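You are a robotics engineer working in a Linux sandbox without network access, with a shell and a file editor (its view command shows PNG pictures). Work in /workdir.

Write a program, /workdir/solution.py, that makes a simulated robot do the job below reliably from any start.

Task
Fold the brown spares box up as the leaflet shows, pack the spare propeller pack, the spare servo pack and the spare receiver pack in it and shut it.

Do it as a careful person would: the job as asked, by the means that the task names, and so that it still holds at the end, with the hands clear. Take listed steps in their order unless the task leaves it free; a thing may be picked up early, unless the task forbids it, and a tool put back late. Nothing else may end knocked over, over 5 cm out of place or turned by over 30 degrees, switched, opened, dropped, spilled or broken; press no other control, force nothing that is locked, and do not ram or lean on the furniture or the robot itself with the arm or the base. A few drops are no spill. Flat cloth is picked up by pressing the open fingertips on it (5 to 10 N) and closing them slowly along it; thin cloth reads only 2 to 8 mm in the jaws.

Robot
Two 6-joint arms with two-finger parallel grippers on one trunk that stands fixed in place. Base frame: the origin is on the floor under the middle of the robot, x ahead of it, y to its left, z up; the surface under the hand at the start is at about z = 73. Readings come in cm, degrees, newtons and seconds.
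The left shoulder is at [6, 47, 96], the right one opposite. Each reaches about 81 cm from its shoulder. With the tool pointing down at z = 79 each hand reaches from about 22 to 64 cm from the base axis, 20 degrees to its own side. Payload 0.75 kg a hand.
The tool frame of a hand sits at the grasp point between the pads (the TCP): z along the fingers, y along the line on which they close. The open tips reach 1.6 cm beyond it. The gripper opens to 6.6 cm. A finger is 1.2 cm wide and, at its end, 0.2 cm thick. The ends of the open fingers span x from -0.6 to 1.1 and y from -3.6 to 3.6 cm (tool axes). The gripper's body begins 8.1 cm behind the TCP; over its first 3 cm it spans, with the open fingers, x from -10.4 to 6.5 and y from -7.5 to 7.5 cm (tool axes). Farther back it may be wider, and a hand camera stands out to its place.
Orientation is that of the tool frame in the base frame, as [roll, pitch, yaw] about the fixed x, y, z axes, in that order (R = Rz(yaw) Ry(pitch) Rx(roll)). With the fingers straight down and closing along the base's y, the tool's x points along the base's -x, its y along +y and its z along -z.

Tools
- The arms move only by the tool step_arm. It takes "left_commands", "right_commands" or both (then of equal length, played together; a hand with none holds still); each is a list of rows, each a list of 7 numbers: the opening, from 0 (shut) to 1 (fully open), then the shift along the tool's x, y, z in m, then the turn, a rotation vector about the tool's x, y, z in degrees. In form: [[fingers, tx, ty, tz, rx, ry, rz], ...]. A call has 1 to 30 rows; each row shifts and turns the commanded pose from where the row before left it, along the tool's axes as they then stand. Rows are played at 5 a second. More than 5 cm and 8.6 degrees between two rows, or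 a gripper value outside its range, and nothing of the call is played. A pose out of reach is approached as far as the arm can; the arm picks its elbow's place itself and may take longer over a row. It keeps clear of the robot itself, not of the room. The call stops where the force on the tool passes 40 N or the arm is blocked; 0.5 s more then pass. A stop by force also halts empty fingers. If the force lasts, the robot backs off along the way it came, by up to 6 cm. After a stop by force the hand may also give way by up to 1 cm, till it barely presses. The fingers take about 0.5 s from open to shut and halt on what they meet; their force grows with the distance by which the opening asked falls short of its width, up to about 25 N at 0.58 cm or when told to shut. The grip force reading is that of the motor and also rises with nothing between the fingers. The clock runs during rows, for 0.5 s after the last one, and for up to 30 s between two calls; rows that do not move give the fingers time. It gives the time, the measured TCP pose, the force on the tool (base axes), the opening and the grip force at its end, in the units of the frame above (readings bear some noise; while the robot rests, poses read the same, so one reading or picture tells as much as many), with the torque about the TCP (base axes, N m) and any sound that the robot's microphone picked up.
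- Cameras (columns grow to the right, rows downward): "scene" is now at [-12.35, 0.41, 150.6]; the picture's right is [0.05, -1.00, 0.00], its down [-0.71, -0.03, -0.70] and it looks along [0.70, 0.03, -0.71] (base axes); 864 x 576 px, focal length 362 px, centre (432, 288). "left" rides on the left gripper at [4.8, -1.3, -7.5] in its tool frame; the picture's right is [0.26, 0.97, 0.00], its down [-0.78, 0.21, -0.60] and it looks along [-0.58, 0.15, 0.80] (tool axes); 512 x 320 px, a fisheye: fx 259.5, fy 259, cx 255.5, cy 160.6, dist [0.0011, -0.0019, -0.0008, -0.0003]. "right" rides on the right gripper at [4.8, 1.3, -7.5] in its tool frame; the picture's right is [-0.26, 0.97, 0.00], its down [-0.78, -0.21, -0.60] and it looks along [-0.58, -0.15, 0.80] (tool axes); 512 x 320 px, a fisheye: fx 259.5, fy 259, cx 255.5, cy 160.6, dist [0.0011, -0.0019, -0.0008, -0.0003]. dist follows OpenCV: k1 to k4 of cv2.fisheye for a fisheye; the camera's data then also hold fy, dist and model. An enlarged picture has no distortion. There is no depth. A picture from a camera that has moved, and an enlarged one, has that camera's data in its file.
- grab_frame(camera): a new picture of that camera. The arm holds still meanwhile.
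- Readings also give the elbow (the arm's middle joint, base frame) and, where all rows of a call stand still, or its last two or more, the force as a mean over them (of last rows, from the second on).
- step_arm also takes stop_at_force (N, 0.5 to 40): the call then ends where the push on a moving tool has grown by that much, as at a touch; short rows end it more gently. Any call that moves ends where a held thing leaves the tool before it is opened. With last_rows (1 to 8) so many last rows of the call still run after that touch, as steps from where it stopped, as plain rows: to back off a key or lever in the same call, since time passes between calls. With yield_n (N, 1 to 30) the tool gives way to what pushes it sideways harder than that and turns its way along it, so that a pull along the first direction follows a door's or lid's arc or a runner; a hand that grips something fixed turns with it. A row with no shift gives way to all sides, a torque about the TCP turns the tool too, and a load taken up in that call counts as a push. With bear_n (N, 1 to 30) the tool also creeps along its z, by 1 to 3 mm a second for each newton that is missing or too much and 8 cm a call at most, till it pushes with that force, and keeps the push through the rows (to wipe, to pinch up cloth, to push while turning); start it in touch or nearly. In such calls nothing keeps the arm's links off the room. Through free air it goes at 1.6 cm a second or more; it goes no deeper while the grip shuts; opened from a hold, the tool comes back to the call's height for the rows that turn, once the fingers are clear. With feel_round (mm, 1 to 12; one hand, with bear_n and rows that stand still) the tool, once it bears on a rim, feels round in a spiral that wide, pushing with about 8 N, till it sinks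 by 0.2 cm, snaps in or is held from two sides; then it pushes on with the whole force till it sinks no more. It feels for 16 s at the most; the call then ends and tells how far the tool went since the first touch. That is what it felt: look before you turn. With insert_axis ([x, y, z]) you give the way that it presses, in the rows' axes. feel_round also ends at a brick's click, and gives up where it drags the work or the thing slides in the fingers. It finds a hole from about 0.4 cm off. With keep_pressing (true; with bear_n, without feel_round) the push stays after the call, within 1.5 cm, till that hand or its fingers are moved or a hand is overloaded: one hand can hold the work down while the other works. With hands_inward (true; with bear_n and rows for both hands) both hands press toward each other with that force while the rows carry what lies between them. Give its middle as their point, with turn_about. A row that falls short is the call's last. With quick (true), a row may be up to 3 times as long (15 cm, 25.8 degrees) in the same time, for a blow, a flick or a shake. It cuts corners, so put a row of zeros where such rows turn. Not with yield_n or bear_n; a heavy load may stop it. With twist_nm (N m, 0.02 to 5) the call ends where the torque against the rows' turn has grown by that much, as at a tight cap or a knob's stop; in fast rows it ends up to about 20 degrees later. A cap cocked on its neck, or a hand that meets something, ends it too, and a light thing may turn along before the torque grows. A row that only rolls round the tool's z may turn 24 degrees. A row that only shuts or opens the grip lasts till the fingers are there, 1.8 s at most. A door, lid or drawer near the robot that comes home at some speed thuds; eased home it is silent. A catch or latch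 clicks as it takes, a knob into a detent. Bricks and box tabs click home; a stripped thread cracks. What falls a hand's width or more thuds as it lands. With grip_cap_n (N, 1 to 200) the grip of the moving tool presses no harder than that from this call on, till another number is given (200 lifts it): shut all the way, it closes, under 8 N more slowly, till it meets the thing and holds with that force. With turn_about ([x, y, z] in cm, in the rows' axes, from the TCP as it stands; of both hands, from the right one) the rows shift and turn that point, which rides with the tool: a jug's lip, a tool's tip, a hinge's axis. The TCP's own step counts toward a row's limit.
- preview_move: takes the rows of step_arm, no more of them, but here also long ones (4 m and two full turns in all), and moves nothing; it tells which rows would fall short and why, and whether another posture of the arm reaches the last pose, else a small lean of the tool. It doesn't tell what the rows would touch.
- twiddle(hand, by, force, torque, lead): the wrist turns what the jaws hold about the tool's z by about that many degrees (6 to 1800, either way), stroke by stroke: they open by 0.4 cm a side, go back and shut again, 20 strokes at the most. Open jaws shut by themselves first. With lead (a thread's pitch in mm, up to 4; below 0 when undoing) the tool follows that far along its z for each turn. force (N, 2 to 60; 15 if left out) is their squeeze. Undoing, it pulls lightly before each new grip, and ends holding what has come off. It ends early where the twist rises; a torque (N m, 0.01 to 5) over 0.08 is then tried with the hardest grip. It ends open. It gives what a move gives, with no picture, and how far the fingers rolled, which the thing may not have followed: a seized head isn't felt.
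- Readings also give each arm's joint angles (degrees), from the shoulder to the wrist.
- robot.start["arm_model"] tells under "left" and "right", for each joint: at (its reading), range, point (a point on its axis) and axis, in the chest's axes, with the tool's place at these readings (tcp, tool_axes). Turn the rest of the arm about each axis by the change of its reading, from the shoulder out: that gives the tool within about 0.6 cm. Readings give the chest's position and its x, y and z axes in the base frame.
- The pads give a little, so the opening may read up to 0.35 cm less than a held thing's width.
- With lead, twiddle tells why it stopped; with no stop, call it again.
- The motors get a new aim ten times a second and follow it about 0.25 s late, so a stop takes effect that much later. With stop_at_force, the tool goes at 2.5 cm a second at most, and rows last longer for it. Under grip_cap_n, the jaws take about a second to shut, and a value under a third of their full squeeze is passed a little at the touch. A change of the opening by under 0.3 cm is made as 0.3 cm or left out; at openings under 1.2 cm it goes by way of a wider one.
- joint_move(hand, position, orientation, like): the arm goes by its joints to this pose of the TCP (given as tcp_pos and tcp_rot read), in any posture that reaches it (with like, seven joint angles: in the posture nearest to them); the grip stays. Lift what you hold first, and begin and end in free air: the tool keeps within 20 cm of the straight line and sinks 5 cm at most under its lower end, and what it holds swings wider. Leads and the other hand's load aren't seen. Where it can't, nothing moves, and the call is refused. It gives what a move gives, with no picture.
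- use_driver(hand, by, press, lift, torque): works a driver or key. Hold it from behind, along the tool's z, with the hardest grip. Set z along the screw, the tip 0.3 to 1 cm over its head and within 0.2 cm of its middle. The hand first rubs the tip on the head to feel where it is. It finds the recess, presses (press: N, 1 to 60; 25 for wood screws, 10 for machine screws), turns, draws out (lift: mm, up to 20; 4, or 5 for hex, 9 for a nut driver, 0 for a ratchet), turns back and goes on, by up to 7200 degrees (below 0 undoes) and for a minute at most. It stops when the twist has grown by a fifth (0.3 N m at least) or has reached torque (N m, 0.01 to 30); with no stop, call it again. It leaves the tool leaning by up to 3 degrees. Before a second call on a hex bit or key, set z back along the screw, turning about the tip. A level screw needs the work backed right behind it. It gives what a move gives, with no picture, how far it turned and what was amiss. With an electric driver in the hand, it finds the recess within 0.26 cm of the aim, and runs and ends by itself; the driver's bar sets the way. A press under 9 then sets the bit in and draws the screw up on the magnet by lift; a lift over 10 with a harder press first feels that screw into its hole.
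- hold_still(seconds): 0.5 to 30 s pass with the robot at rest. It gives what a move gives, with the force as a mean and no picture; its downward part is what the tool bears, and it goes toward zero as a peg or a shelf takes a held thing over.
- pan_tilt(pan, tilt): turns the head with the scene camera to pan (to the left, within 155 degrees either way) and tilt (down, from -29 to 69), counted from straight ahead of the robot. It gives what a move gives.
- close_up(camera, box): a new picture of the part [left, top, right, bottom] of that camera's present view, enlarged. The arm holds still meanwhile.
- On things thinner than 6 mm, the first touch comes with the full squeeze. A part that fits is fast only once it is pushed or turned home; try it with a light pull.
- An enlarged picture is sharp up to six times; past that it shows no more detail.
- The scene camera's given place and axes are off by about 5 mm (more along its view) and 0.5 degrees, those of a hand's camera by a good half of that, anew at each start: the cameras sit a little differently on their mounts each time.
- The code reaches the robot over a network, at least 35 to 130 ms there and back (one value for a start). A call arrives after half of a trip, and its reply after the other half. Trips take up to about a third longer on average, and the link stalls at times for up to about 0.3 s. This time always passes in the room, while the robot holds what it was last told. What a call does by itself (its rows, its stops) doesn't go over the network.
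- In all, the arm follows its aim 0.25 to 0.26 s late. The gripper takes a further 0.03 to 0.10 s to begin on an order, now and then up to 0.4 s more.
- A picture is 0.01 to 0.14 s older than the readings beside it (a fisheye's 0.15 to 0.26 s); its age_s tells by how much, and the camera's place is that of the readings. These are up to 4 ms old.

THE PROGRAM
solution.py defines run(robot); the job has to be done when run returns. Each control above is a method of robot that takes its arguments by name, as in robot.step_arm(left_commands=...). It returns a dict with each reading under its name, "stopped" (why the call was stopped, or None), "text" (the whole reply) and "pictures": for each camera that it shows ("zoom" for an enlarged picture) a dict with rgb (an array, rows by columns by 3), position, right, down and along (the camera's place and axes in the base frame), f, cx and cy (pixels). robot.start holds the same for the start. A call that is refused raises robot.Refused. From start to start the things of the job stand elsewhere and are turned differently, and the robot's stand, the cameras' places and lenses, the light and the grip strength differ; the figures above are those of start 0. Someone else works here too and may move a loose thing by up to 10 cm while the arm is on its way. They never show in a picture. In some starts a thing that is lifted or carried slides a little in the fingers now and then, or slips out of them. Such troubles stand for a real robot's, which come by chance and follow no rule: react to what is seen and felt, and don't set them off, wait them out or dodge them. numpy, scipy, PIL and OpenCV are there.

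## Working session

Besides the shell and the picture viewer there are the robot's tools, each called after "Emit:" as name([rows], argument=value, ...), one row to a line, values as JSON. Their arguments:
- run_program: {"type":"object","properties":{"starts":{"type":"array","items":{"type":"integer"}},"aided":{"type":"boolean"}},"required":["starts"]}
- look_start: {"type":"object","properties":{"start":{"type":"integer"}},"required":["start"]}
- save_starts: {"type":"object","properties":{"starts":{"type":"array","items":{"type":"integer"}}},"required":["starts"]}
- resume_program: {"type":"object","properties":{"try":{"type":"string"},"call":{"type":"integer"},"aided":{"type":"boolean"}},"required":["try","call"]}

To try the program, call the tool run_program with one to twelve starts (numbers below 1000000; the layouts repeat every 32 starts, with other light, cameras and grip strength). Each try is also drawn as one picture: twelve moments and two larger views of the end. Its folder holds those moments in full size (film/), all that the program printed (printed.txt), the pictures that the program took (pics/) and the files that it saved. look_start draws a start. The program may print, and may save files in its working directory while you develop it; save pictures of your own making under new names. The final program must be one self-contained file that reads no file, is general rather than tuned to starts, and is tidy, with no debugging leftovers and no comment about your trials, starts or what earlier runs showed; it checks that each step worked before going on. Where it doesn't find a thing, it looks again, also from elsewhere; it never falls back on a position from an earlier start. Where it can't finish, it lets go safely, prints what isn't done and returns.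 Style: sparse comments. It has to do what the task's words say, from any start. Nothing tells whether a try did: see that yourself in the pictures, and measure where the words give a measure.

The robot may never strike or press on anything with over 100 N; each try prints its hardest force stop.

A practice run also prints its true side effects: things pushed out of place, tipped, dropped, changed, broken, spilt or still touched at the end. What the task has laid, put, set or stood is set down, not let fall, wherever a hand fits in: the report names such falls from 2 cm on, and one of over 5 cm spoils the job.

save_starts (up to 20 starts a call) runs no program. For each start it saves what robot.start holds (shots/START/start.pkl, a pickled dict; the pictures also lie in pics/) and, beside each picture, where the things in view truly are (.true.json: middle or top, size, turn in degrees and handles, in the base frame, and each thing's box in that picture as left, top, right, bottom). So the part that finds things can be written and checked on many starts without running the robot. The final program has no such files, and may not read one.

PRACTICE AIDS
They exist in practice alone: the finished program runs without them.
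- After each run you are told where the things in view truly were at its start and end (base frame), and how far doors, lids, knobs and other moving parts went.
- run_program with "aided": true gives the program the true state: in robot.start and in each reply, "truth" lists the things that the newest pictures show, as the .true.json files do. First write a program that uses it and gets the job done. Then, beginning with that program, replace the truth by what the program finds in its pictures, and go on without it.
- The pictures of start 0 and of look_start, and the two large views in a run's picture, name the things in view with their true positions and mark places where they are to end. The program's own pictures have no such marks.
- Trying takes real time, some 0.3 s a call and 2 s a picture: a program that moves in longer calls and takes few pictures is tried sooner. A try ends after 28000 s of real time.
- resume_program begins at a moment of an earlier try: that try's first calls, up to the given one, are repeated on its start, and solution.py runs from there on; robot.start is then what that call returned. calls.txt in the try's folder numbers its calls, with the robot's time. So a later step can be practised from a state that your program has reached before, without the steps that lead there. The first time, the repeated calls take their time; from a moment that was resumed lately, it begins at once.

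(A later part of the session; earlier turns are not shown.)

```bash
cd /workdir; ls -R runs/003_start0; cat runs/003_start0/calls.txt; head -50 runs/003_start0/printed.txt
```

```text
runs/003_start0:
calls.txt
film
film.png
pics
printed.txt
solution.py

runs/003_start0/film:
00_0s.png
01_0s.png
02_0s.png
03_4s.png
04_4s.png
05_4s.png
06_4s.png
07_4s.png
08_4s.png
09_5s.png
10_5s.png
11_5s.png

runs/003_start0/pics:
000_left.json
000_left.png
000_right.json
000_right.png
000_scene.json
000_scene.png
003_scene.json
003_scene.png
004_zoom.json
004_zoom.png
005_zoom.json
005_zoom.png
006_zoom.json
006_zoom.png
007_zoom.json
007_zoom.png
008_zoom.json
008_zoom.png
009_zoom.json
009_zoom.png
010_zoom.json
010_zoom.png
011_zoom.json
011_zoom.png
1 2.2 s joint_move
2 3.5 s joint_move
3 3.6 s grab_frame
4 3.7 s close_up
5 3.8 s close_up
6 3.9 s close_up
7 4.1 s close_up
8 4.2 s close_up
9 4.3 s close_up
10 4.4 s close_up
11 4.5 s close_up
time_s: 2.2
left_tcp_pos: [36.78, 24.93, 101.54]
left_tcp_rot: [179.5, -0.8, 179.9]
left_wrist_force: [3.0, -1.1, 1.7]
left_moment: [0.05, 0.05, 0.01]
left_finger_gap: 6.61
left_gripper_force: 0.2
left_joint angles: [35.6, 4.9, 0.0, 92.6, 0.1, 83.6, 35.4]
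left_elbow: [12.9, 42.09, 125.41]
right_tcp_pos: [30.05, -39.81, 104.67]
right_tcp_rot: [-179.7, -0.9, -179.8]
right_wrist_force: [3.0, 3.1, 2.6]
right_moment: [0.01, 0.05, -0.07]
right_finger_gap: 6.61
right_gripper_force: 0.1
right_joint angles: [16.7, -19.7, 0.0, 112.8, 0.0, 87.9, 16.5]
right_elbow: [1.69, -48.31, 126.3]
chest position: [-0.01, 0.02, 96.0]
chest axes: [[1.0, 0.0, 0.0], [0.0, 1.0, 0.0], [0.0, 0.0, 1.0]]
head pan, tilt: [2.8, 45.3]
time_s: 3.5
left_tcp_pos: [30.11, 39.85, 104.59]
left_tcp_rot: [179.8, -0.8, -180.0]
left_wrist_force: [2.7, -1.5, 1.7]
left_moment: [-0.02, -0.06, 0.08]
left_finger_gap: 6.61
left_gripper_force: 0.1
left_joint angles: [16.5, -19.7, 0.0, 113.0, 0.1, 87.6, 16.4]
left_elbow: [1.72, 48.3, 126.18]
right_tcp_pos: [30.03, -39.83, 104.65]
right_tcp_rot: [-179.7, -0.9, -179.8]
right_wrist_force: [4.1, 1.9, 2.6]
right_moment: [0.01, 0.07, -0.05]
right_finger_gap: 6.61
right_gripper_force: 0.0
right_joint angles: [16.7, -19.8, 0.0, 112.9, 0.0, 87.9, 16.4]
right_elbow: [1.69, -48.3, 126.2]
chest position: [-0.01, 0.02, 96.0]
chest axes: [[1.0, 0.0001, 0.0], [-0.0001, 1.0, 0.0], [0.0, 0.0, 1.0]]
head pan, tilt: [2.8, 45.3]
dict_keys(['stopped', 'text', 'taken', 'truth', 'pictures']) taken
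{'position': array([-12.35,   0.41, 150.6 ]), 'right': array([ 0.0481, -0.9988,  0.    ]), 'down': array([-0.7102, -0.0342, -0.7032]), 'along': array([ 0.7024,  0.0338, -0.711 ]), 'f': 1768.2, 'cx': 305.1, 'cy': 536.9, 'age_s': 0.035, 'rgb': (576, 864, 3)} None
{'position': array([-12.35,   0.41, 150.6 ]), 'right': array([ 0.0481, -0.9988,  0.    ]), 'down': array([-0.7102, -0.0342, -0.7032]), 'along': array([ 0.7024,  0.0338, -0.711 ]), 'f': 3477.5, 'cx': 547.2, 'cy': 1056.0, 'age_s': 0.042, 'rgb': (576, 864, 3)} None
{'position': array([-12.35,   0.41, 150.6 ]), 'right': array([ 0.048 , -0.9988,  0.    ]), 'down': array([-0.7102, -0.0342, -0.7032]), 'along': array([ 0.7024,  0.0338, -0.711 ]), 'f': 3477.5, 'cx': -172.8, 'cy': 1056.0, 'age_s': 0.029, 'rgb': (576, 864, 3)} None
{'position': array([-12.35,   0.41, 150.6 ]), 'right': array([ 0.048 , -0.9988,  0.    ]), 'down': array([-0.7102, -0.0342, -0.7032]), 'along': array([ 0.7024,  0.0338, -0.711 ]), 'f': 3477.5, 'cx': 547.2, 'cy': 508.8, 'age_s': 0.026, 'rgb': (576, 864, 3)} None
{'position': array([-12.35,   0.41, 150.6 ]), 'right': array([ 0.048 , -0.9988,  0.    ]), 'down': array([-0.7102, -0.0342, -0.7032]), 'along': array([ 0.7024,  0.0338, -0.711 ]), 'f': 3477.5, 'cx': -172.8, 'cy': 508.8, 'age_s': 0.047, 'rgb': (576, 864, 3)} None
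{'position': array([-12.35,   0.41, 150.6 ]), 'right': array([ 0.048 , -0.9988,  0.    ]), 'down': array([-0.7102, -0.0342, -0.7032]), 'along': array([ 0.7024,  0.0338, -0.711 ]), 'f': 1360.8, 'cx': 345.6, 'cy': 111.4, 'age_s': 0.044, 'rgb': (576, 864, 3)} None
{'position': array([-12.35,   0.41, 150.6 ]), 'right': array([ 0.048 , -0.9988,  0.    ]), 'down': array([-0.7102, -0.0342, -0.7032]), 'along': array([ 0.7024,  0.0338, -0.711 ]), 'f': 2196.3, 'cx': 626.0, 'cy': 18.2, 'age_s': 0.054, 'rgb': (576, 864, 3)} None
{'position': array([-12.35,   0.41, 150.6 ]), 'right': array([ 0.048 , -0.9988,  0.    ]), 'down': array([-0.7102, -0.0342, -0.7032]), 'along': array([ 0.7024,  0.0338, -0.711 ]), 'f': 2196.3, 'cx': -40.9, 'cy': -42.4, 'age_s': 0.031, 'rgb': (576, 864, 3)} None
```

View /workdir/runs/003_start0/pics/004_zoom.png

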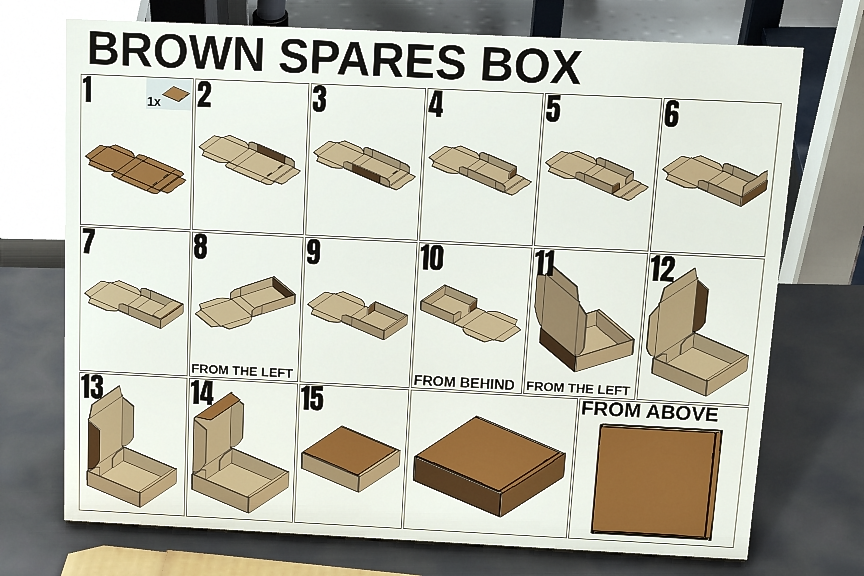

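View /workdir/runs/003_start0/pics/005_zoom.png

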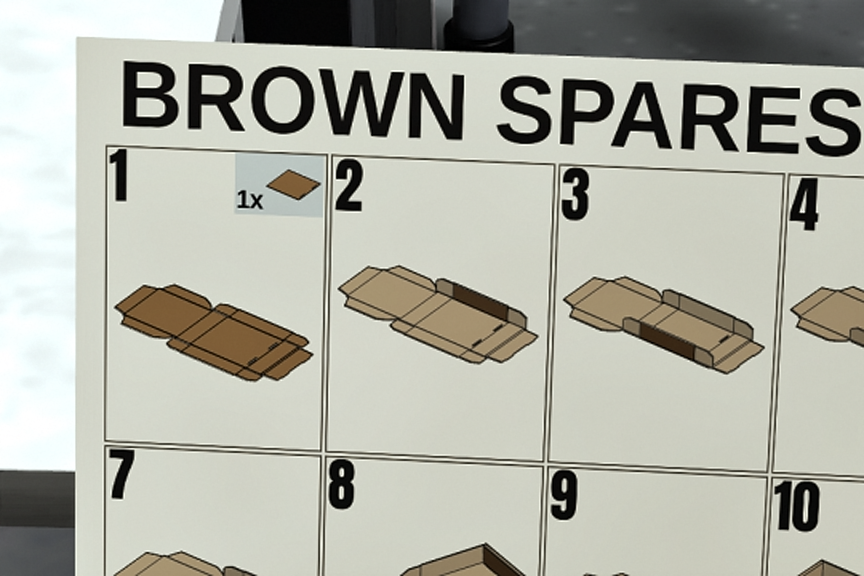

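View /workdir/runs/003_start0/pics/006_zoom.png

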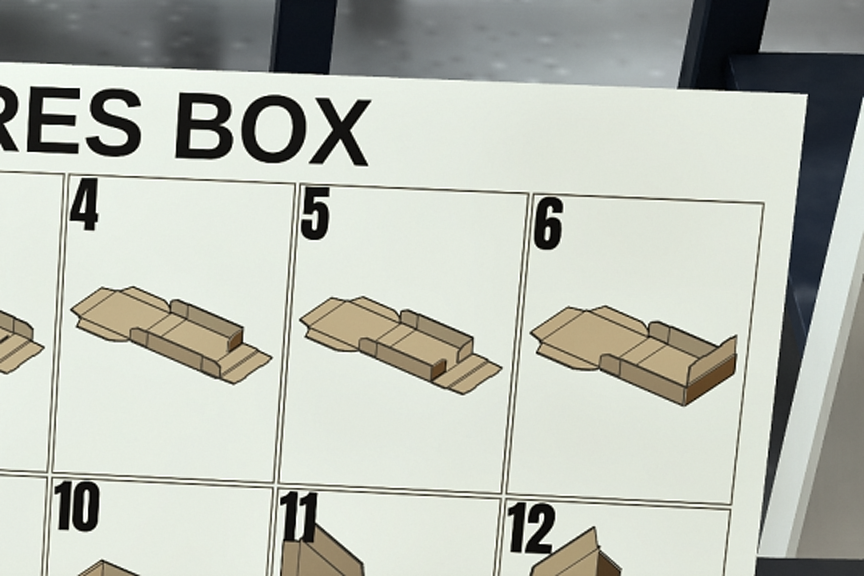

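View /workdir/runs/003_start0/pics/007_zoom.png

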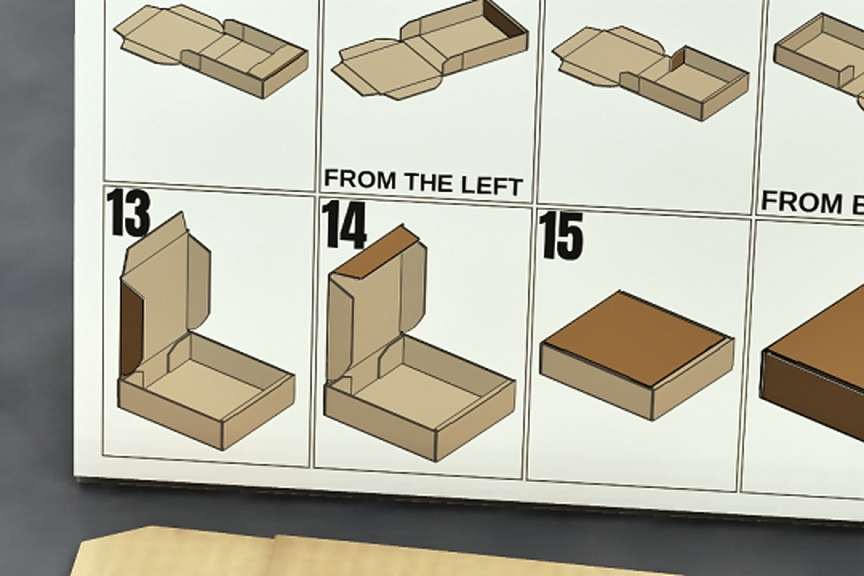

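View /workdir/runs/003_start0/pics/008_zoom.png

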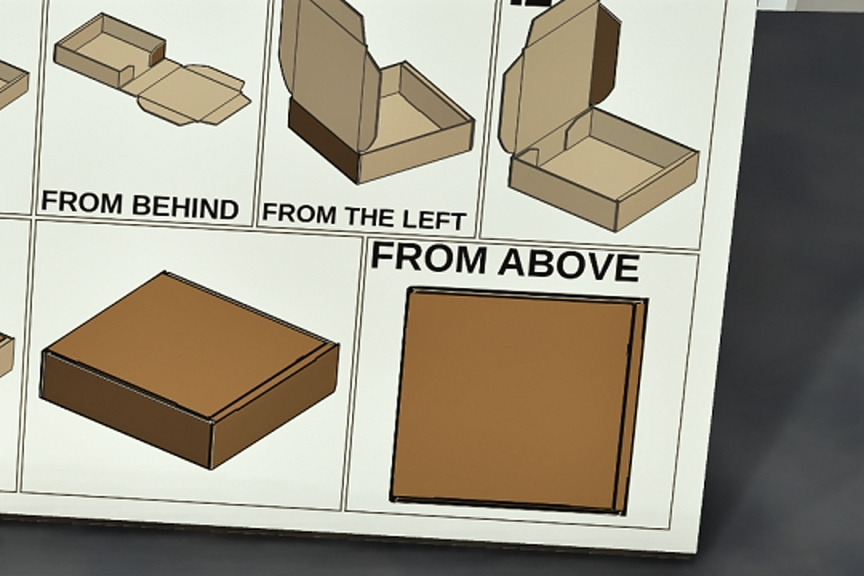

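View /workdir/runs/003_start0/pics/009_zoom.png

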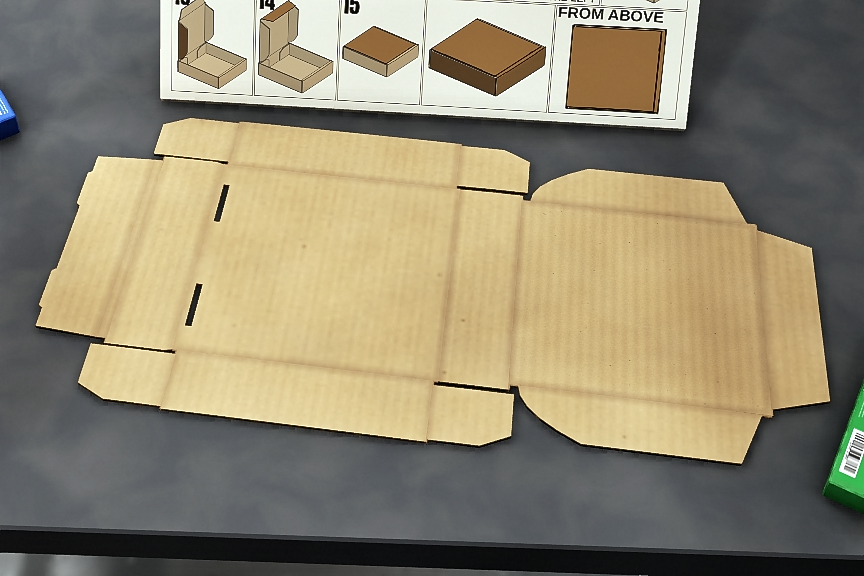

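```bash
cd /workdir; mkdir -p dev; cat > dev/geo.py <<'E'
import json, numpy as np, collections, glob
acc=collections.defaultdict(lambda: collections.defaultdict(list))
for i in range(32):
    seen={}
    for c in ['scene','left','right']:
        for x in json.load(open(f'shots/{i}/pics/000_{c}.true.json'))['things']: seen[x['name']]=x
    b=seen['brown spares box']; c=np.array(b['centre']); 
    # better yaw
    a=np.radians(b['yaw'])
    if 'brown spares box lid' in seen and 'brown spares box inner wall' in seen:
        d=np.array(seen['brown spares box lid']['centre'])-np.array(seen['brown spares box inner wall']['centre'])
        a=np.arctan2(d[1],d[0])-np.pi/2
    R=np.array([[np.cos(a),-np.sin(a),0],[np.sin(a),np.cos(a),0],[0,0,1]])
    for n,x in seen.items():
        if 'pivot' in x:
            acc[n]['centre'].append(R.T@(np.array(x['centre'])-c))
            acc[n]['pivot'].append(R.T@(np.array(x['pivot'])-c))
            acc[n]['axis'].append(R.T@(np.array(x['axis'])))
            if 'handles' in x: acc[n]['h'].append(R.T@(np.array(x['handles'][0])-c))
    if 'leaflet' in seen: print(i, seen['leaflet'])
for n in sorted(acc):
    print(n[16:], {k:np.round(np.mean(v,0),2).tolist() for k,v in acc[n].items()}, len(acc[n]['centre']))
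E
python3 dev/geo.py
cat > dev/rect.py <<'E'
import json, numpy as np, cv2
from PIL import Image
def load(p):
    d=json.load(open(p+'.json')); d['rgb']=np.array(Image.open(p+'.png').convert('RGB')); return d
def proj(c,P):
    v=P-np.array(c['position']); x=v@np.array(c['right']); y=v@np.array(c['down']); z=v@np.array(c['along'])
    return c['cx']+c['f']*x/z, c['cy']+c['f']*y/z
a=np.radians(174.3); R=np.array([[np.cos(a),-np.sin(a),0],[np.sin(a),np.cos(a),0],[0,0,1]])
S=28
ys=np.arange(-22,38,1/S); xs=np.arange(-16,16,1/S)
Y,X=np.meshgrid(ys,xs)
P=np.stack([X,Y,0*X],-1)@R.T+np.array([49.1,5,73.3])
out=None
for n in ['009','010','011']:
    c=load(f'runs/003_start0/pics/{n}_zoom')
    u,v=proj(c,P)
    im=cv2.remap(c['rgb'],u.astype('f4'),v.astype('f4'),cv2.INTER_CUBIC)
    m=(u>2)&(u<861)&(v>2)&(v<573)
    if out is None: out=im
    else: out[m]=im[m]
for y in range(-20,38,2):
    cv2.line(out,(int((y+22)*S),0),(int((y+22)*S),12),(255,0,0),1); cv2.putText(out,str(y),(int((y+22)*S)-8,26),0,0.45,(255,0,0),1)
for x in range(-14,16,2):
    cv2.line(out,(0,int((x+16)*S)),(12,int((x+16)*S)),(255,0,0),1); cv2.putText(out,str(x),(14,int((x+16)*S)+4),0,0.45,(255,0,0),1)
Image.fromarray(out).save('/tmp/rect.png')
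E
python3 dev/rect.py
```

```text
23 {'name': 'leaflet', 'centre': [71.7, 10.6, 86.3], 'size': [42.0, 19.3, 26.5], 'yaw': -91.0, 'tilt': 0, 'foot_top_z': [73.0, 99.5], 'box': [289, 171, 472, 342]}
 back wall {'centre': [0.0, 11.54, 0.0], 'pivot': [-0.01, 9.17, 0.0], 'axis': [1.0, -0.0, 0.0]} 32
 front wall {'centre': [-0.01, -11.52, 0.0], 'pivot': [-0.0, -9.15, 0.0], 'axis': [-1.0, 0.0, 0.0]} 30
 inner wall {'centre': [-0.0, -16.84, 0.0], 'pivot': [-0.01, -14.53, 0.0], 'axis': [-1.0, 0.0, 0.0], 'h': [-0.01, -18.36, 0.0]} 28
 left back ear {'centre': [-11.0, 11.48, 0.0], 'pivot': [-11.08, 8.83, 0.0], 'axis': [1.0, -0.0, 0.0], 'h': [-10.05, 13.47, 0.0]} 17
 left front ear {'centre': [-11.01, -11.73, 0.0], 'pivot': [-11.08, -8.81, 0.0], 'axis': [-1.0, -0.0, 0.0], 'h': [-10.05, -14.01, 0.0]} 19
 left lid wing {'centre': [-10.05, 22.84, 0.0], 'pivot': [-8.21, 22.54, 0.0], 'axis': [0.0, 1.0, 0.0], 'h': [-11.3, 23.92, 0.0]} 12
 left side {'centre': [-11.04, 0.02, 0.0], 'pivot': [-8.65, 0.01, 0.0], 'axis': [0.0, 1.0, 0.0]} 13
 lid {'centre': [-0.01, 22.53, 0.0], 'pivot': [-0.01, 13.88, 0.0], 'axis': [1.0, -0.0, 0.0]} 31
 lid flap {'centre': [-0.01, 33.08, 0.0], 'pivot': [-0.0, 31.17, 0.0], 'axis': [1.0, 0.0, 0.0], 'h': [0.0, 34.28, 0.0]} 17
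 right back ear {'centre': [10.99, 11.48, 0.0], 'pivot': [11.07, 8.82, 0.0], 'axis': [1.0, -0.0, 0.0], 'h': [10.57, 13.48, 0.0]} 32
 right front ear {'centre': [10.99, -11.74, 0.0], 'pivot': [11.07, -8.81, 0.0], 'axis': [-1.0, 0.0, 0.0], 'h': [10.57, -14.02, 0.0]} 28
 right lid wing {'centre': [10.03, 22.86, 0.0], 'pivot': [8.21, 22.55, 0.0], 'axis': [-0.0, -1.0, 0.0], 'h': [11.3, 23.91, 0.0]} 32
 right side {'centre': [11.02, 0.01, 0.0], 'pivot': [8.64, 0.01, 0.0], 'axis': [-0.0, -1.0, 0.0]} 29
 wall top {'centre': [-0.01, -14.21, 0.0], 'pivot': [-0.01, -13.85, 0.0], 'axis': [-1.0, 0.0, 0.0]} 30
```

View /tmp/rect.png

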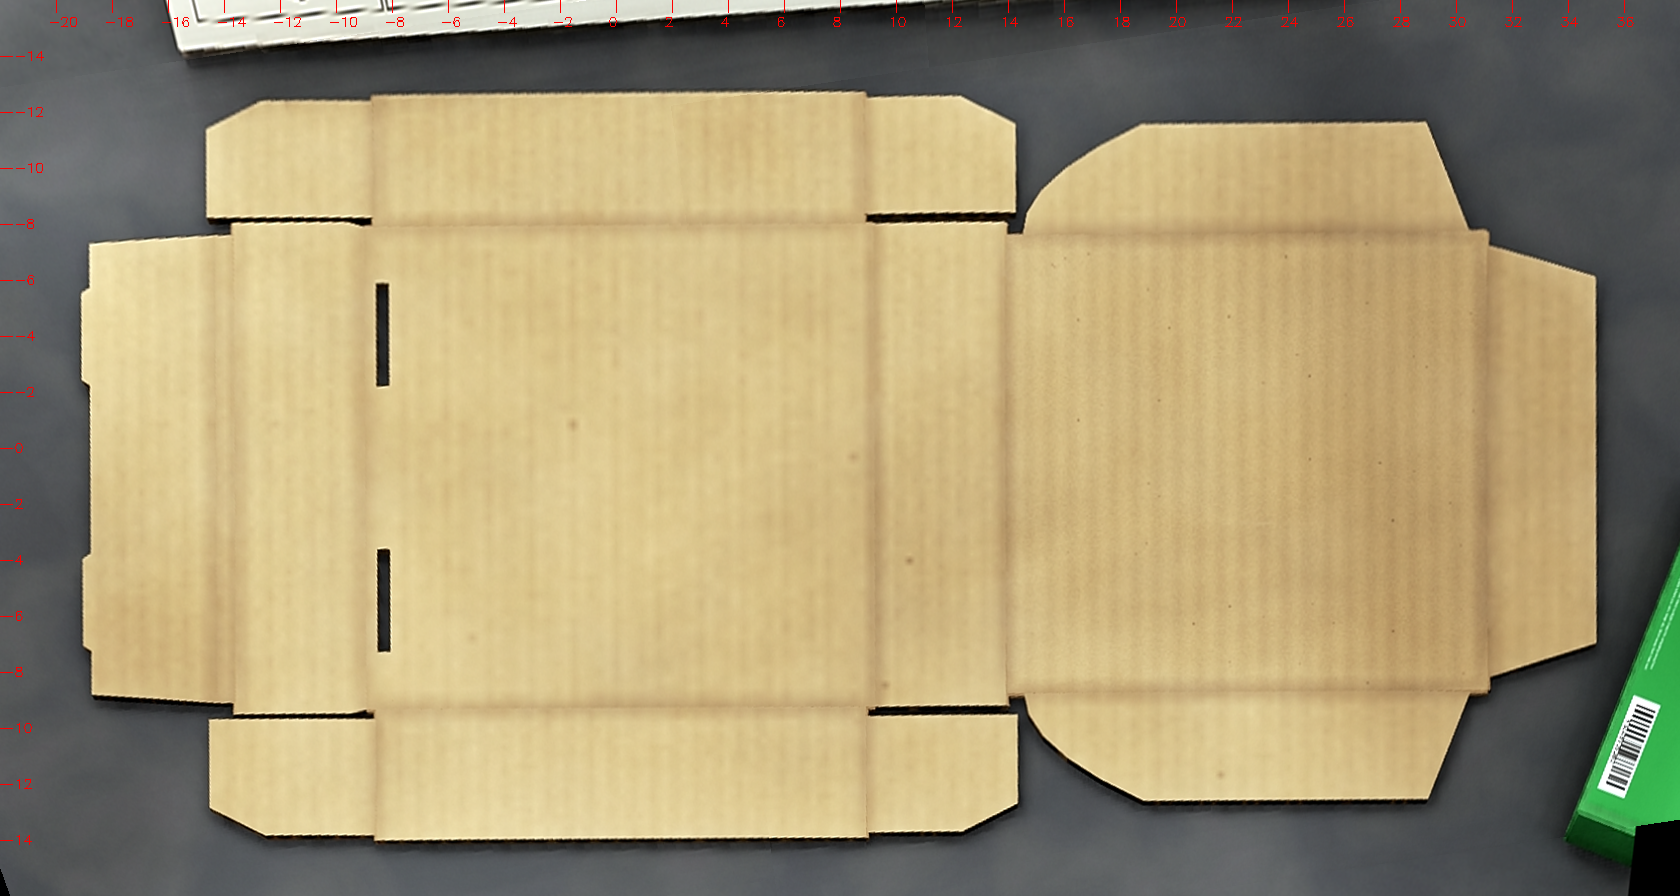

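```bash
cd /workdir; cat > solution.py <<'E'
import numpy as np, time
from scipy.spatial.transform import Rotation as Rot
def zoom_at(robot,cam,P,half):
    v=np.array(P)-cam['position']; z=v@cam['along']
    u=cam['cx']+cam['f']*(v@cam['right'])/z; w=cam['cy']+cam['f']*(v@cam['down'])/z
    h=half*cam['f']/z
    return robot.close_up(camera='scene',box=[int(u-1.5*h),int(w-h),int(u+1.5*h),int(w+h)])
def run(robot):
    cam=robot.start['pictures']['scene']
    r=robot.joint_move(hand='left',position=[30,40,105],orientation=[180,0,180])
    # tool seen from the side by the scene camera
    al=cam['along']; dn=cam['down']; rt=cam['right']
    for name,R in (('xview',np.c_[-al,np.cross(-rt,-al),-rt]),('yview',np.c_[-dn,np.cross(-rt,-dn),-rt]),):
        e=Rot.from_matrix(R).as_euler('xyz',degrees=True)
        P=np.array([30,0,112.])
        try:
            r=robot.joint_move(hand='right',position=P.tolist(),orientation=e.tolist())
        except robot.Refused as x:
            print('refused',x); continue
        print(name,r['right_tcp_pos'],r['right_tcp_rot'],e)
        zoom_at(robot,cam,P+rt*9,11)
        zoom_at(robot,cam,P+rt*3,6)
        t=time.time()
        r=robot.step_arm(right_commands=[[0,0,0,0,0,0,0]]*3)
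        print(r['text'],r.keys(),r['pictures'].keys(),time.time()-t)
        zoom_at(robot,cam,P+rt*3,6)
        r=robot.step_arm(right_commands=[[1,0,0,0,0,0,0]]*3)
    r=robot.joint_move(hand='right',position=[35,-20,90],orientation=[180,0,180])
    print(r['right_tcp_pos'],r['right_tcp_rot'])
    for k in range(3):
        r=robot.step_arm(right_commands=[[1,0,0,0,0,0,0]]*2)
        print(r['right_tcp_pos'],r['right_tcp_rot'],r['right_wrist_force'])
    for k in range(6):
        r=robot.step_arm(right_commands=[[1,0,0,0.002,0,0,0]])
        print(r['time_s'],r['right_tcp_pos'],r['right_tcp_rot'],r['right_wrist_force'])
    for k in range(6):
        r=robot.step_arm(right_commands=[[1,0,0,-0.002,0,0,0]])
        print(r['time_s'],r['right_tcp_pos'],r['right_tcp_rot'],r['right_wrist_force'])
    r=robot.preview_move(right_commands=[[1,0,0,0.002,0,0,0]])
    print(r)
    r=robot.preview_move(right_commands=[[1,-0.3,0.3,0.002,0,0,0]])
    print(r)
E
```

```text
(no output)
```

Emit:
run_program(starts=[0])

```text
start 0: the program ran to its end; ended at 30 s after 31 calls; force stops 0; side effects: none; picture: runs/004_start0/film.png
truly, at the start (base frame, cm): brown spares box middle [49.1, 5.0, 73.1], turned 174.0 degrees; spare propeller pack middle [37.2, -32.2, 73.9], turned 152.0 degrees; brown spares box inside top [49.1, 4.8, 73.3], turned 174.0 degrees; spare servo pack middle [36.1, 38.9, 74.0], turned -114.0 degrees; spare receiver pack middle [63.4, 33.6, 74.0], turned 33.0 degrees; brown spares box right front ear middle [39.4, 17.8, 73.1], turned to -0.0 degrees (shut 90.0, open 0.0); brown spares box right back ear middle [37.0, -5.3, 73.1], turned to 0.0 degrees (shut 90.0, open 0.0); brown spares box right side middle [38.1, 6.2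, 73.1], turned to 0.0 degrees (shut 90.0, open 0.0); brown spares box inner wall middle [50.8, 21.8, 73.1], turned to 0.0 degrees (shut 90.0, open 0.0); brown spares box right lid wing middle [36.7, -16.7, 73.1], turned to 0.0 degrees (shut 90.0, open 0.0); brown spares box wall top middle [50.6, 19.2, 73.1], turned to -0.0 degrees (shut 90.0, open 0.0); brown spares box back wall middle [47.9, -6.5, 73.1], turned to -0.0 degrees (shut 90.0, open 0.0); brown spares box front wall middle [50.3, 16.5, 73.1], turned to -0.0 degrees (shut 90.0, open 0.0); brown spares box lid middle [46.8, -17.4, 73.1], turned to 0.0 degrees (shut 90.0, open 0.0); brown spares box left back ear middle [58.8, -7.5, 73.1], turned to 0.0 degrees (shut 90.0, open 0.0); brown spares box left front ear middle [61.3, 15.5, 73.1], turned to -0.0 degrees (shut 90.0, open 0.0)
truly, at the end (base frame, cm): brown spares box middle [49.1, 5.0, 73.1], turned 174.0 degrees; spare propeller pack middle [37.2, -32.2, 73.9], turned 152.0 degrees; brown spares box inside top [49.1, 4.8, 73.3], turned 174.0 degrees; spare servo pack middle [36.1, 38.9, 74.0], turned -114.0 degrees; spare receiver pack middle [63.4, 33.6, 74.0], turned 33.0 degrees; brown spares box right lid wing middle [36.7, -16.7, 73.1], turned to 0.0 degrees (shut 90.0, open 0.0); brown spares box lid middle [46.8, -17.4, 73.1], turned to 0.0 degrees (shut 90.0, open 0.0); brown spares box lid flap middle [45.7, -27.9, 73.1], turned to 0.0 degrees (shut 90.0, open 0.0); brown spares box right back ear middle [37.0, -5.3, 73.1], turned to 0.0 degrees (shut 90.0, open 0.0); brown spares box back wall middle [47.9, -6.5, 73.1], turned to -0.0 degrees (shut 90.0, open 0.0); brown spares box left lid wing middle [56.7, -18.7, 73.1], turned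 to 0.0 degrees (shut 90.0, open 0.0); brown spares box right side middle [38.1, 6.2, 73.1], turned to 0.0 degrees (shut 90.0, open 0.0); brown spares box left back ear middle [58.8, -7.5, 73.1], turned to 0.0 degrees (shut 90.0, open 0.0); brown spares box left side middle [60.0, 3.9, 73.1], turned to 0.0 degrees (shut 90.0, open 0.0); brown spares box right front ear middle [39.4, 17.8, 73.1], turned to -0.0 degrees (shut 90.0, open 0.0); brown spares box inner wall middle [50.8, 21.8, 73.1], turned to 0.0 degrees (shut 90.0, open 0.0)
truly, parts that move: brown spares box right front ear turns from 90 (shut) to 0 (open) degrees: -0 at the start, -0 to -0 on the way, -0 at the end; brown spares box right back ear turns from 90 (shut) to 0 (open) degrees: 0 at the start, 0 to 0 on the way, 0 at the end; brown spares box right side turns from 90 (shut) to 0 (open) degrees: 0 at the start, 0 to 0 on the way, 0 at the end; brown spares box inner wall turns from 90 (shut) to 0 (open) degrees: 0 at the start, 0 to 0 on the way, 0 at the end; brown spares box right lid wing turns from 90 (shut) to 0 (open) degrees: 0 at the start, 0 to 0 on the way, 0 at the end; brown spares box wall top turns from 90 (shut) to 0 (open) degrees: -0 at the start, -0 to -0 on the way, -0 at the end; brown spares box back wall turns from 90 (shut) to 0 (open) degrees: -0 at the start, -0 to -0 on the way, -0 at the end; brown spares box front wall turns from 90 (shut) to 0 (open) degrees: -0 at the start, -0 to -0 on the way, -0 at the end
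0.62]
right_tcp_rot: [-91.6, -43.8, 4.1]
right_wrist_force: [2.1, 3.0, -0.1]
right_mean force: [2.07, 2.74, -0.48]
right_moment: [-0.07, -0.01, -0.04]
right_finger_gap: 0.0
right_gripper_force: 18.8
right_joint angles: [47.5, 8.7, 0.0, 108.6, 113.1, 50.8, 101.0]
right_elbow: [13.0, -39.29, 124.8]
right joints allow a turn about the tool's z of: [70.0, -270.0]
chest position: [-0.01, 0.02, 96.0]
chest axes: [[1.0, 0.0, 0.0], [0.0, 1.0, 0.0], [0.0, 0.0, 1.0]]
head pan, tilt: [2.8, 45.3] dict_keys(['stopped', 'text', 'time_s', 'left_tcp_pos', 'left_tcp_rot', 'left_wrist_force', 'left_mean force', 'left_moment', 'left_finger_gap', 'left_gripper_force', 'left_joint angles', 'left_elbow', 'right_tcp_pos', 'right_tcp_rot', 'right_wrist_force', 'right_mean force', 'right_moment', 'right_finger_gap', 'right_gripper_force', 'right_joint angles', 'right_elbow', "right joints allow a turn about the tool's z of", 'chest position', 'chest axes', 'head pan, tilt', 'pictures']) dict_keys([]) 0.48625779151916504
[34.32, -20.19, 89.31] [-179.3, -0.8, 179.9]
[34.35, -20.19, 89.32] [-179.3, -0.8, 179.9] [-4.4, -2.4, -1.2]
[34.37, -20.19, 89.33] [-179.3, -0.8, 179.9] [-3.5, -3.7, 0.1]
[34.38, -20.18, 89.35] [-179.3, -0.8, 179.9] [-3.4, -2.7, -0.6]
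20.4 [34.42, -20.14, 89.28] [-179.4, -0.7, 179.9] [-2.6, -2.2, 0.9]
21.2 [34.52, -20.08, 89.09] [-179.5, -0.6, 179.9] [-2.5, -0.7, 1.7]
22.1 [34.64, -20.01, 88.98] [-179.6, -0.4, 179.9] [-1.8, -0.4, 1.7]
22.9 [34.68, -19.99, 88.96] [-179.8, -0.3, 179.9] [-0.5, 0.4, 1.7]
23.7 [34.81, -19.95, 88.75] [-179.8, -0.3, 179.9] [-0.1, 2.1, 2.6]
24.5 [34.79, -19.99, 88.66] [-179.8, -0.3, 179.9] [1.3, 2.2, 1.5]
25.3 [34.76, -20.02, 88.65] [-179.7, -0.3, 179.9] [-0.8, 0.0, 1.7]
26.1 [34.71, -20.06, 88.66] [-179.6, -0.5, 179.9] [-1.4, -0.8, 1.1]
26.9 [34.64, -20.12, 88.66] [-179.4, -0.7, 179.9] [0.4, 0.0, -0.2]
27.7 [34.52, -20.26, 88.67] [-179.1, -1.0, 179.9] [-1.4, 0.0, -1.0]
28.5 [34.48, -20.31, 88.68] [-178.9, -1.2, 179.9] [-1.6, 0.4, -1.7]
29.3 [34.41, -20.39, 88.7] [-178.7, -1.4, 179.9] [-1.1, 0.1, -3.4]
{'stopped': None, 'text': 'every row is in reach', 'every row is in reach': '', 'pictures': {}}
{'stopped': None, 'text': 'right hand would fall short: row 1 (row 1: the arm is stretched; short by 22.9 cm and 0.0 degrees; no clear posture reaches the last pose from here)', 'right hand would fall short': 'row 1 (row 1: the arm is stretched; short by 22.9 cm and 0.0 degrees; no clear posture reaches the last pose from here)', 'pictures': {}}
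```

```bash
cd /workdir; ls runs/004_start0/pics; grep -n view runs/004_start0/printed.txt | head; cat > dev/mont.py <<'E'
import sys
from PIL import Image
# usage: mont.py cols width files...
cols=int(sys.argv[1]); w=int(sys.argv[2]); fs=sys.argv[3:]
ims=[Image.open(f).convert('RGB') for f in fs]
ims=[i.resize((w,int(i.height*w/i.width)),Image.LANCZOS) for i in ims]
h=max(i.height for i in ims); rows=(len(ims)+cols-1)//cols
W=Image.new('RGB',(cols*w,rows*h))
from PIL import ImageDraw
d=ImageDraw.Draw(W)
for k,i in enumerate(ims):
    W.paste(i,((k%cols)*w,(k//cols)*h)); d.text(((k%cols)*w+3,(k//cols)*h+3),fs[k].split('/')[-1][:-4],fill=(255,255,0))
W.save('/tmp/m.png')
E
python3 dev/mont.py 3 600 runs/004_start0/pics/*zoom.png
```

```text
000_left.json
000_left.png
000_right.json
000_right.png
000_scene.json
000_scene.png
003_zoom.json
003_zoom.png
004_zoom.json
004_zoom.png
007_zoom.json
007_zoom.png
010_zoom.json
010_zoom.png
011_zoom.json
011_zoom.png
014_zoom.json
014_zoom.png
1:xview [29.93, 0.42, 110.42] [92.3, -46.1, -178.5] [  89.9987185   -45.31549069 -177.24681281]
25:yview [30.04, 0.32, 110.59] [-91.8, -44.1, 4.1] [-90.00196527 -44.68306335   2.7541796 ]
```

View /tmp/m.png

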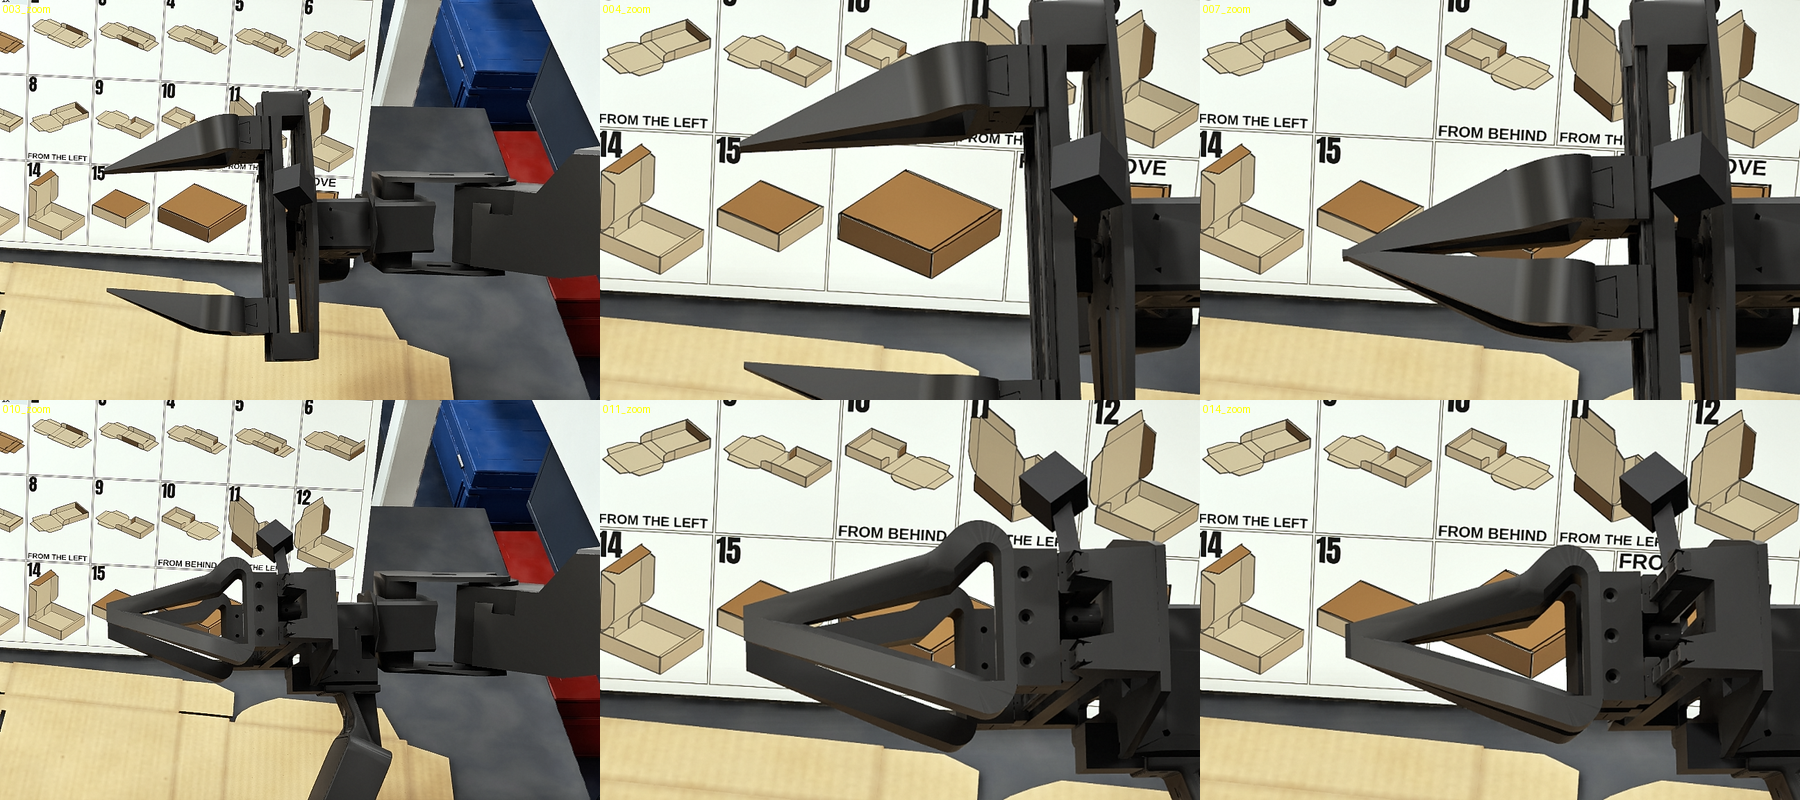

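```bash
cd /workdir; cat > dev/kin.py <<'E'
import numpy as np
from scipy.spatial.transform import Rotation as Rot

UPPER, FORE, HAND, BEND = 30.585, 30.0, 19.97, np.radians(11.23)
TOOL = np.array([[0, 0, 1.], [0, 1, 0], [-1, 0, 0]])
LIMITS = np.radians([[-175, 175], [-104, 70], [2, 178], [-175, 175], [-105, 126], [-175, 175]])


def rx(a):
    c, s = np.cos(a), np.sin(a)
    return np.array([[1, 0, 0], [0, c, -s], [0, s, c]])


def ry(a):
    c, s = np.cos(a), np.sin(a)
    return np.array([[c, 0, s], [0, 1, 0], [-s, 0, c]])


def rz(a):
    c, s = np.cos(a), np.sin(a)
    return np.array([[c, -s, 0], [s, c, 0], [0, 0, 1]])


def wrap(a):
    return (a + np.pi) % (2 * np.pi) - np.pi


class Chain:
    def __init__(self, shoulder):
        self.s = np.array(shoulder, float)

    def fk(self, q, jac=False):
        A = rz(q[0])
        elbow = self.s + A @ ry(q[1] + BEND) @ [0, 0, UPPER]
        B = A @ ry(q[1] + q[2] - np.pi / 2)
        wrist = elbow + B[:, 0] * FORE
        C = B @ rx(q[3])
        D = C @ ry(q[4])
        p = wrist + D[:, 0] * HAND
        R = D @ rx(q[5]) @ TOOL
        if not jac:
            return p, R
        axes = np.array([[0, 0, 1], A[:, 1], A[:, 1], B[:, 0], C[:, 1], D[:, 0]])
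        pts = np.array([self.s, self.s, elbow, wrist, wrist, wrist])
        return p, R, np.vstack([np.cross(axes, p - pts).T, axes.T])

    def ik(self, p, R, near=None):
        w = p - R[:, 2] * HAND - self.s
        d = np.linalg.norm(w)
        if d > UPPER + FORE - 0.02:
            return None
        q0 = np.arctan2(w[1], w[0])
        up = np.arctan2(w[2], np.hypot(w[0], w[1]))
        a = np.arccos((UPPER ** 2 + d * d - FORE ** 2) / (2 * UPPER * d))
        b = np.arccos((FORE ** 2 + d * d - UPPER ** 2) / (2 * FORE * d))
        q1 = np.pi / 2 - up - a - BEND
        q2 = b - up - q1 + np.pi / 2
        M = (rz(q0) @ ry(b - up)).T @ R @ TOOL.T
        q4 = np.arccos(np.clip(M[0, 0], -1, 1))
        q3, q5 = np.arctan2(M[1, 0], -M[2, 0]), np.arctan2(M[0, 1], M[0, 2])
        q = np.array([q0, q1, q2, q3, q4, q5])
        if near is not None:
            f = np.array([q0, q1, q2, wrap(q3 + np.pi), -q4, wrap(q5 + np.pi)])
            if np.abs(f - near).sum() < np.abs(q - near).sum():
                return f
        return q
E
cat > /tmp/t.py <<'E'
import sys; sys.path.insert(0,'dev')
from kin import *
import pickle
for i in range(6):
    s=pickle.load(open(f'shots/{i}/start.pkl','rb'))
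    for h,sg in (('left',-1),('right',1)):
        c=Chain([6,-47*sg,96])
        q=np.radians(np.delete(s['arm_model'][h]['at'],2))*[sg,1,1,sg,1,sg]
        p,R=c.fk(q)
        Rm=Rot.from_euler('xyz',s[h+'_tcp_rot'],degrees=True).as_matrix()
        print(h,np.round(p-s[h+'_tcp_pos'],2),np.round(np.degrees(Rot.from_matrix(R.T@Rm).as_rotvec()),2),np.round(np.degrees(c.ik(np.array(s[h+'_tcp_pos']),Rm)-q),2), s['chest position'], s['arm_model'][h]['point'][1])
E
python3 /tmp/t.py
cat > dev/exp1.py <<'E'
import pickle,time
def run(robot):
    rng=np.random.default_rng(0)
    log=[]
    ch={'left':Chain([6,47,96]),'right':Chain([6,-47,96])}
    for P,tilt in (([38,18,86],25),([45,25,84],0),([42,12,84],40)):
        cmd={}
        for h,sg in (('left',1),('right',-1)):
            p=np.array(P)*[1,sg,1.]
            az=np.arctan2(p[1]-47*sg,p[0]-6)
            R=rz(az)@ry(-np.radians(tilt))@rz(-az)@np.diag([-1.,1,-1])
            r=robot.joint_move(hand=h,position=p.tolist(),orientation=Rot.from_matrix(R).as_euler('xyz',degrees=True).tolist())
            cmd[h]=(p,R)
        home={h:ch[h].ik(*cmd[h]) for h in ch}
        log.append((dict(cmd),{k:v for k,v in r.items() if k not in('pictures','text')},'jm'))
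        off={h:np.zeros(6) for h in ch}
        for k in range(30):
            rows={}
            for h in ch:
                q0=ch[h].ik(*cmd[h])
                if k%3==0: off[h]=np.radians(rng.uniform(-1,1,6)*[4,3,3,8,6,8])
                else: off[h]=off[h]+np.radians(rng.normal(size=6)*0.5)
                q1=home[h]+off[h]
                rows[h]=[]
                n=6 if k%3==0 else 2
                for i in range(n):
                    p,R=ch[h].fk(q0+(q1-q0)*(i+1)/n)
                    d=cmd[h][1].T@(p-cmd[h][0])/100
                    w=np.degrees(Rot.from_matrix(cmd[h][1].T@R).as_rotvec())
                    rows[h].append([1.0]+d.tolist()+w.tolist()); cmd[h]=(p,R)
                rows[h]+= [[1,0,0,0,0,0,0]]*2
            t=time.time()
            r=robot.step_arm(left_commands=rows['left'],right_commands=rows['right'])
            if r['stopped']: print(k,r['stopped'])
            log.append((dict(cmd),{k:v for k,v in r.items() if k not in('pictures','text')},k))
    pickle.dump(log,open('log.pkl','wb'))
E
cat dev/kin.py dev/exp1.py > solution.py
```

```text
left [ 0.02 -0.02  0.02] [-0.03  0.01 -0.04] [-0.01 -0.02  0.06  0.02 -0.02 -0.05] [-0.01, 0.02, 96.0] [6.0, 47.0, 0.0]
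right [ 0.02  0.01 -0.  ] [-0.01 -0.07  0.01] [ 0.03 -0.13  0.22 -0.06 -0.14  0.03] [-0.01, 0.02, 96.0] [6.0, -47.0, 0.0]
left [0.02 0.   0.01] [ 0.02 -0.04 -0.04] [-0.01 -0.06  0.12 -0.   -0.1  -0.05] [0.01, 0.02, 95.98] [6.0, 47.0, 0.0]
right [0.   0.   0.01] [-0.02 -0.01  0.08] [-0.   -0.03  0.08  0.   -0.07  0.09] [0.01, 0.02, 95.98] [6.0, -47.0, 0.0]
left [-0.    0.02  0.01] [ 0.04 -0.06 -0.03] [-0.03 -0.01  0.04 -0.   -0.1  -0.06] [-0.02, -0.01, 96.0] [6.0, 47.0, 0.0]
right [-0.01 -0.02 -0.01] [ 0.01 -0.05 -0.  ] [ 0.03  0.02 -0.05 -0.05  0.01  0.03] [-0.02, -0.01, 96.0] [6.0, -47.0, 0.0]
left [-0.02 -0.01  0.02] [-0.01 -0.09 -0.09] [-0.   -0.02  0.07  0.07 -0.09 -0.09] [-0.0, 0.01, 96.01] [6.0, 47.0, 0.0]
right [-0.   -0.    0.01] [ 0.04 -0.09  0.01] [ 0.05 -0.01  0.03 -0.09 -0.06  0.07] [-0.0, 0.01, 96.01] [6.0, -47.0, 0.0]
left [-0.  0. -0.] [ 0.04  0.01 -0.01] [ 0.01 -0.01  0.   -0.03 -0.02  0.  ] [0.0, -0.01, 96.0] [6.0, 47.0, 0.0]
right [ 0.    0.02 -0.  ] [-0.01 -0.01  0.06] [-0.02 -0.04  0.06  0.   -0.03  0.04] [0.0, -0.01, 96.0] [6.0, -47.0, 0.0]
left [ 0.01  0.01 -0.  ] [-0.03 -0.1  -0.01] [-0.04 -0.07  0.08  0.05 -0.11 -0.06] [0.01, -0.0, 96.01] [6.0, 47.0, 0.0]
right [-0.02  0.    0.01] [-0.03 -0.02  0.05] [-0.02 -0.01  0.04 -0.01 -0.06  0.03] [0.01, -0.0, 96.01] [6.0, -47.0, 0.0]
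```

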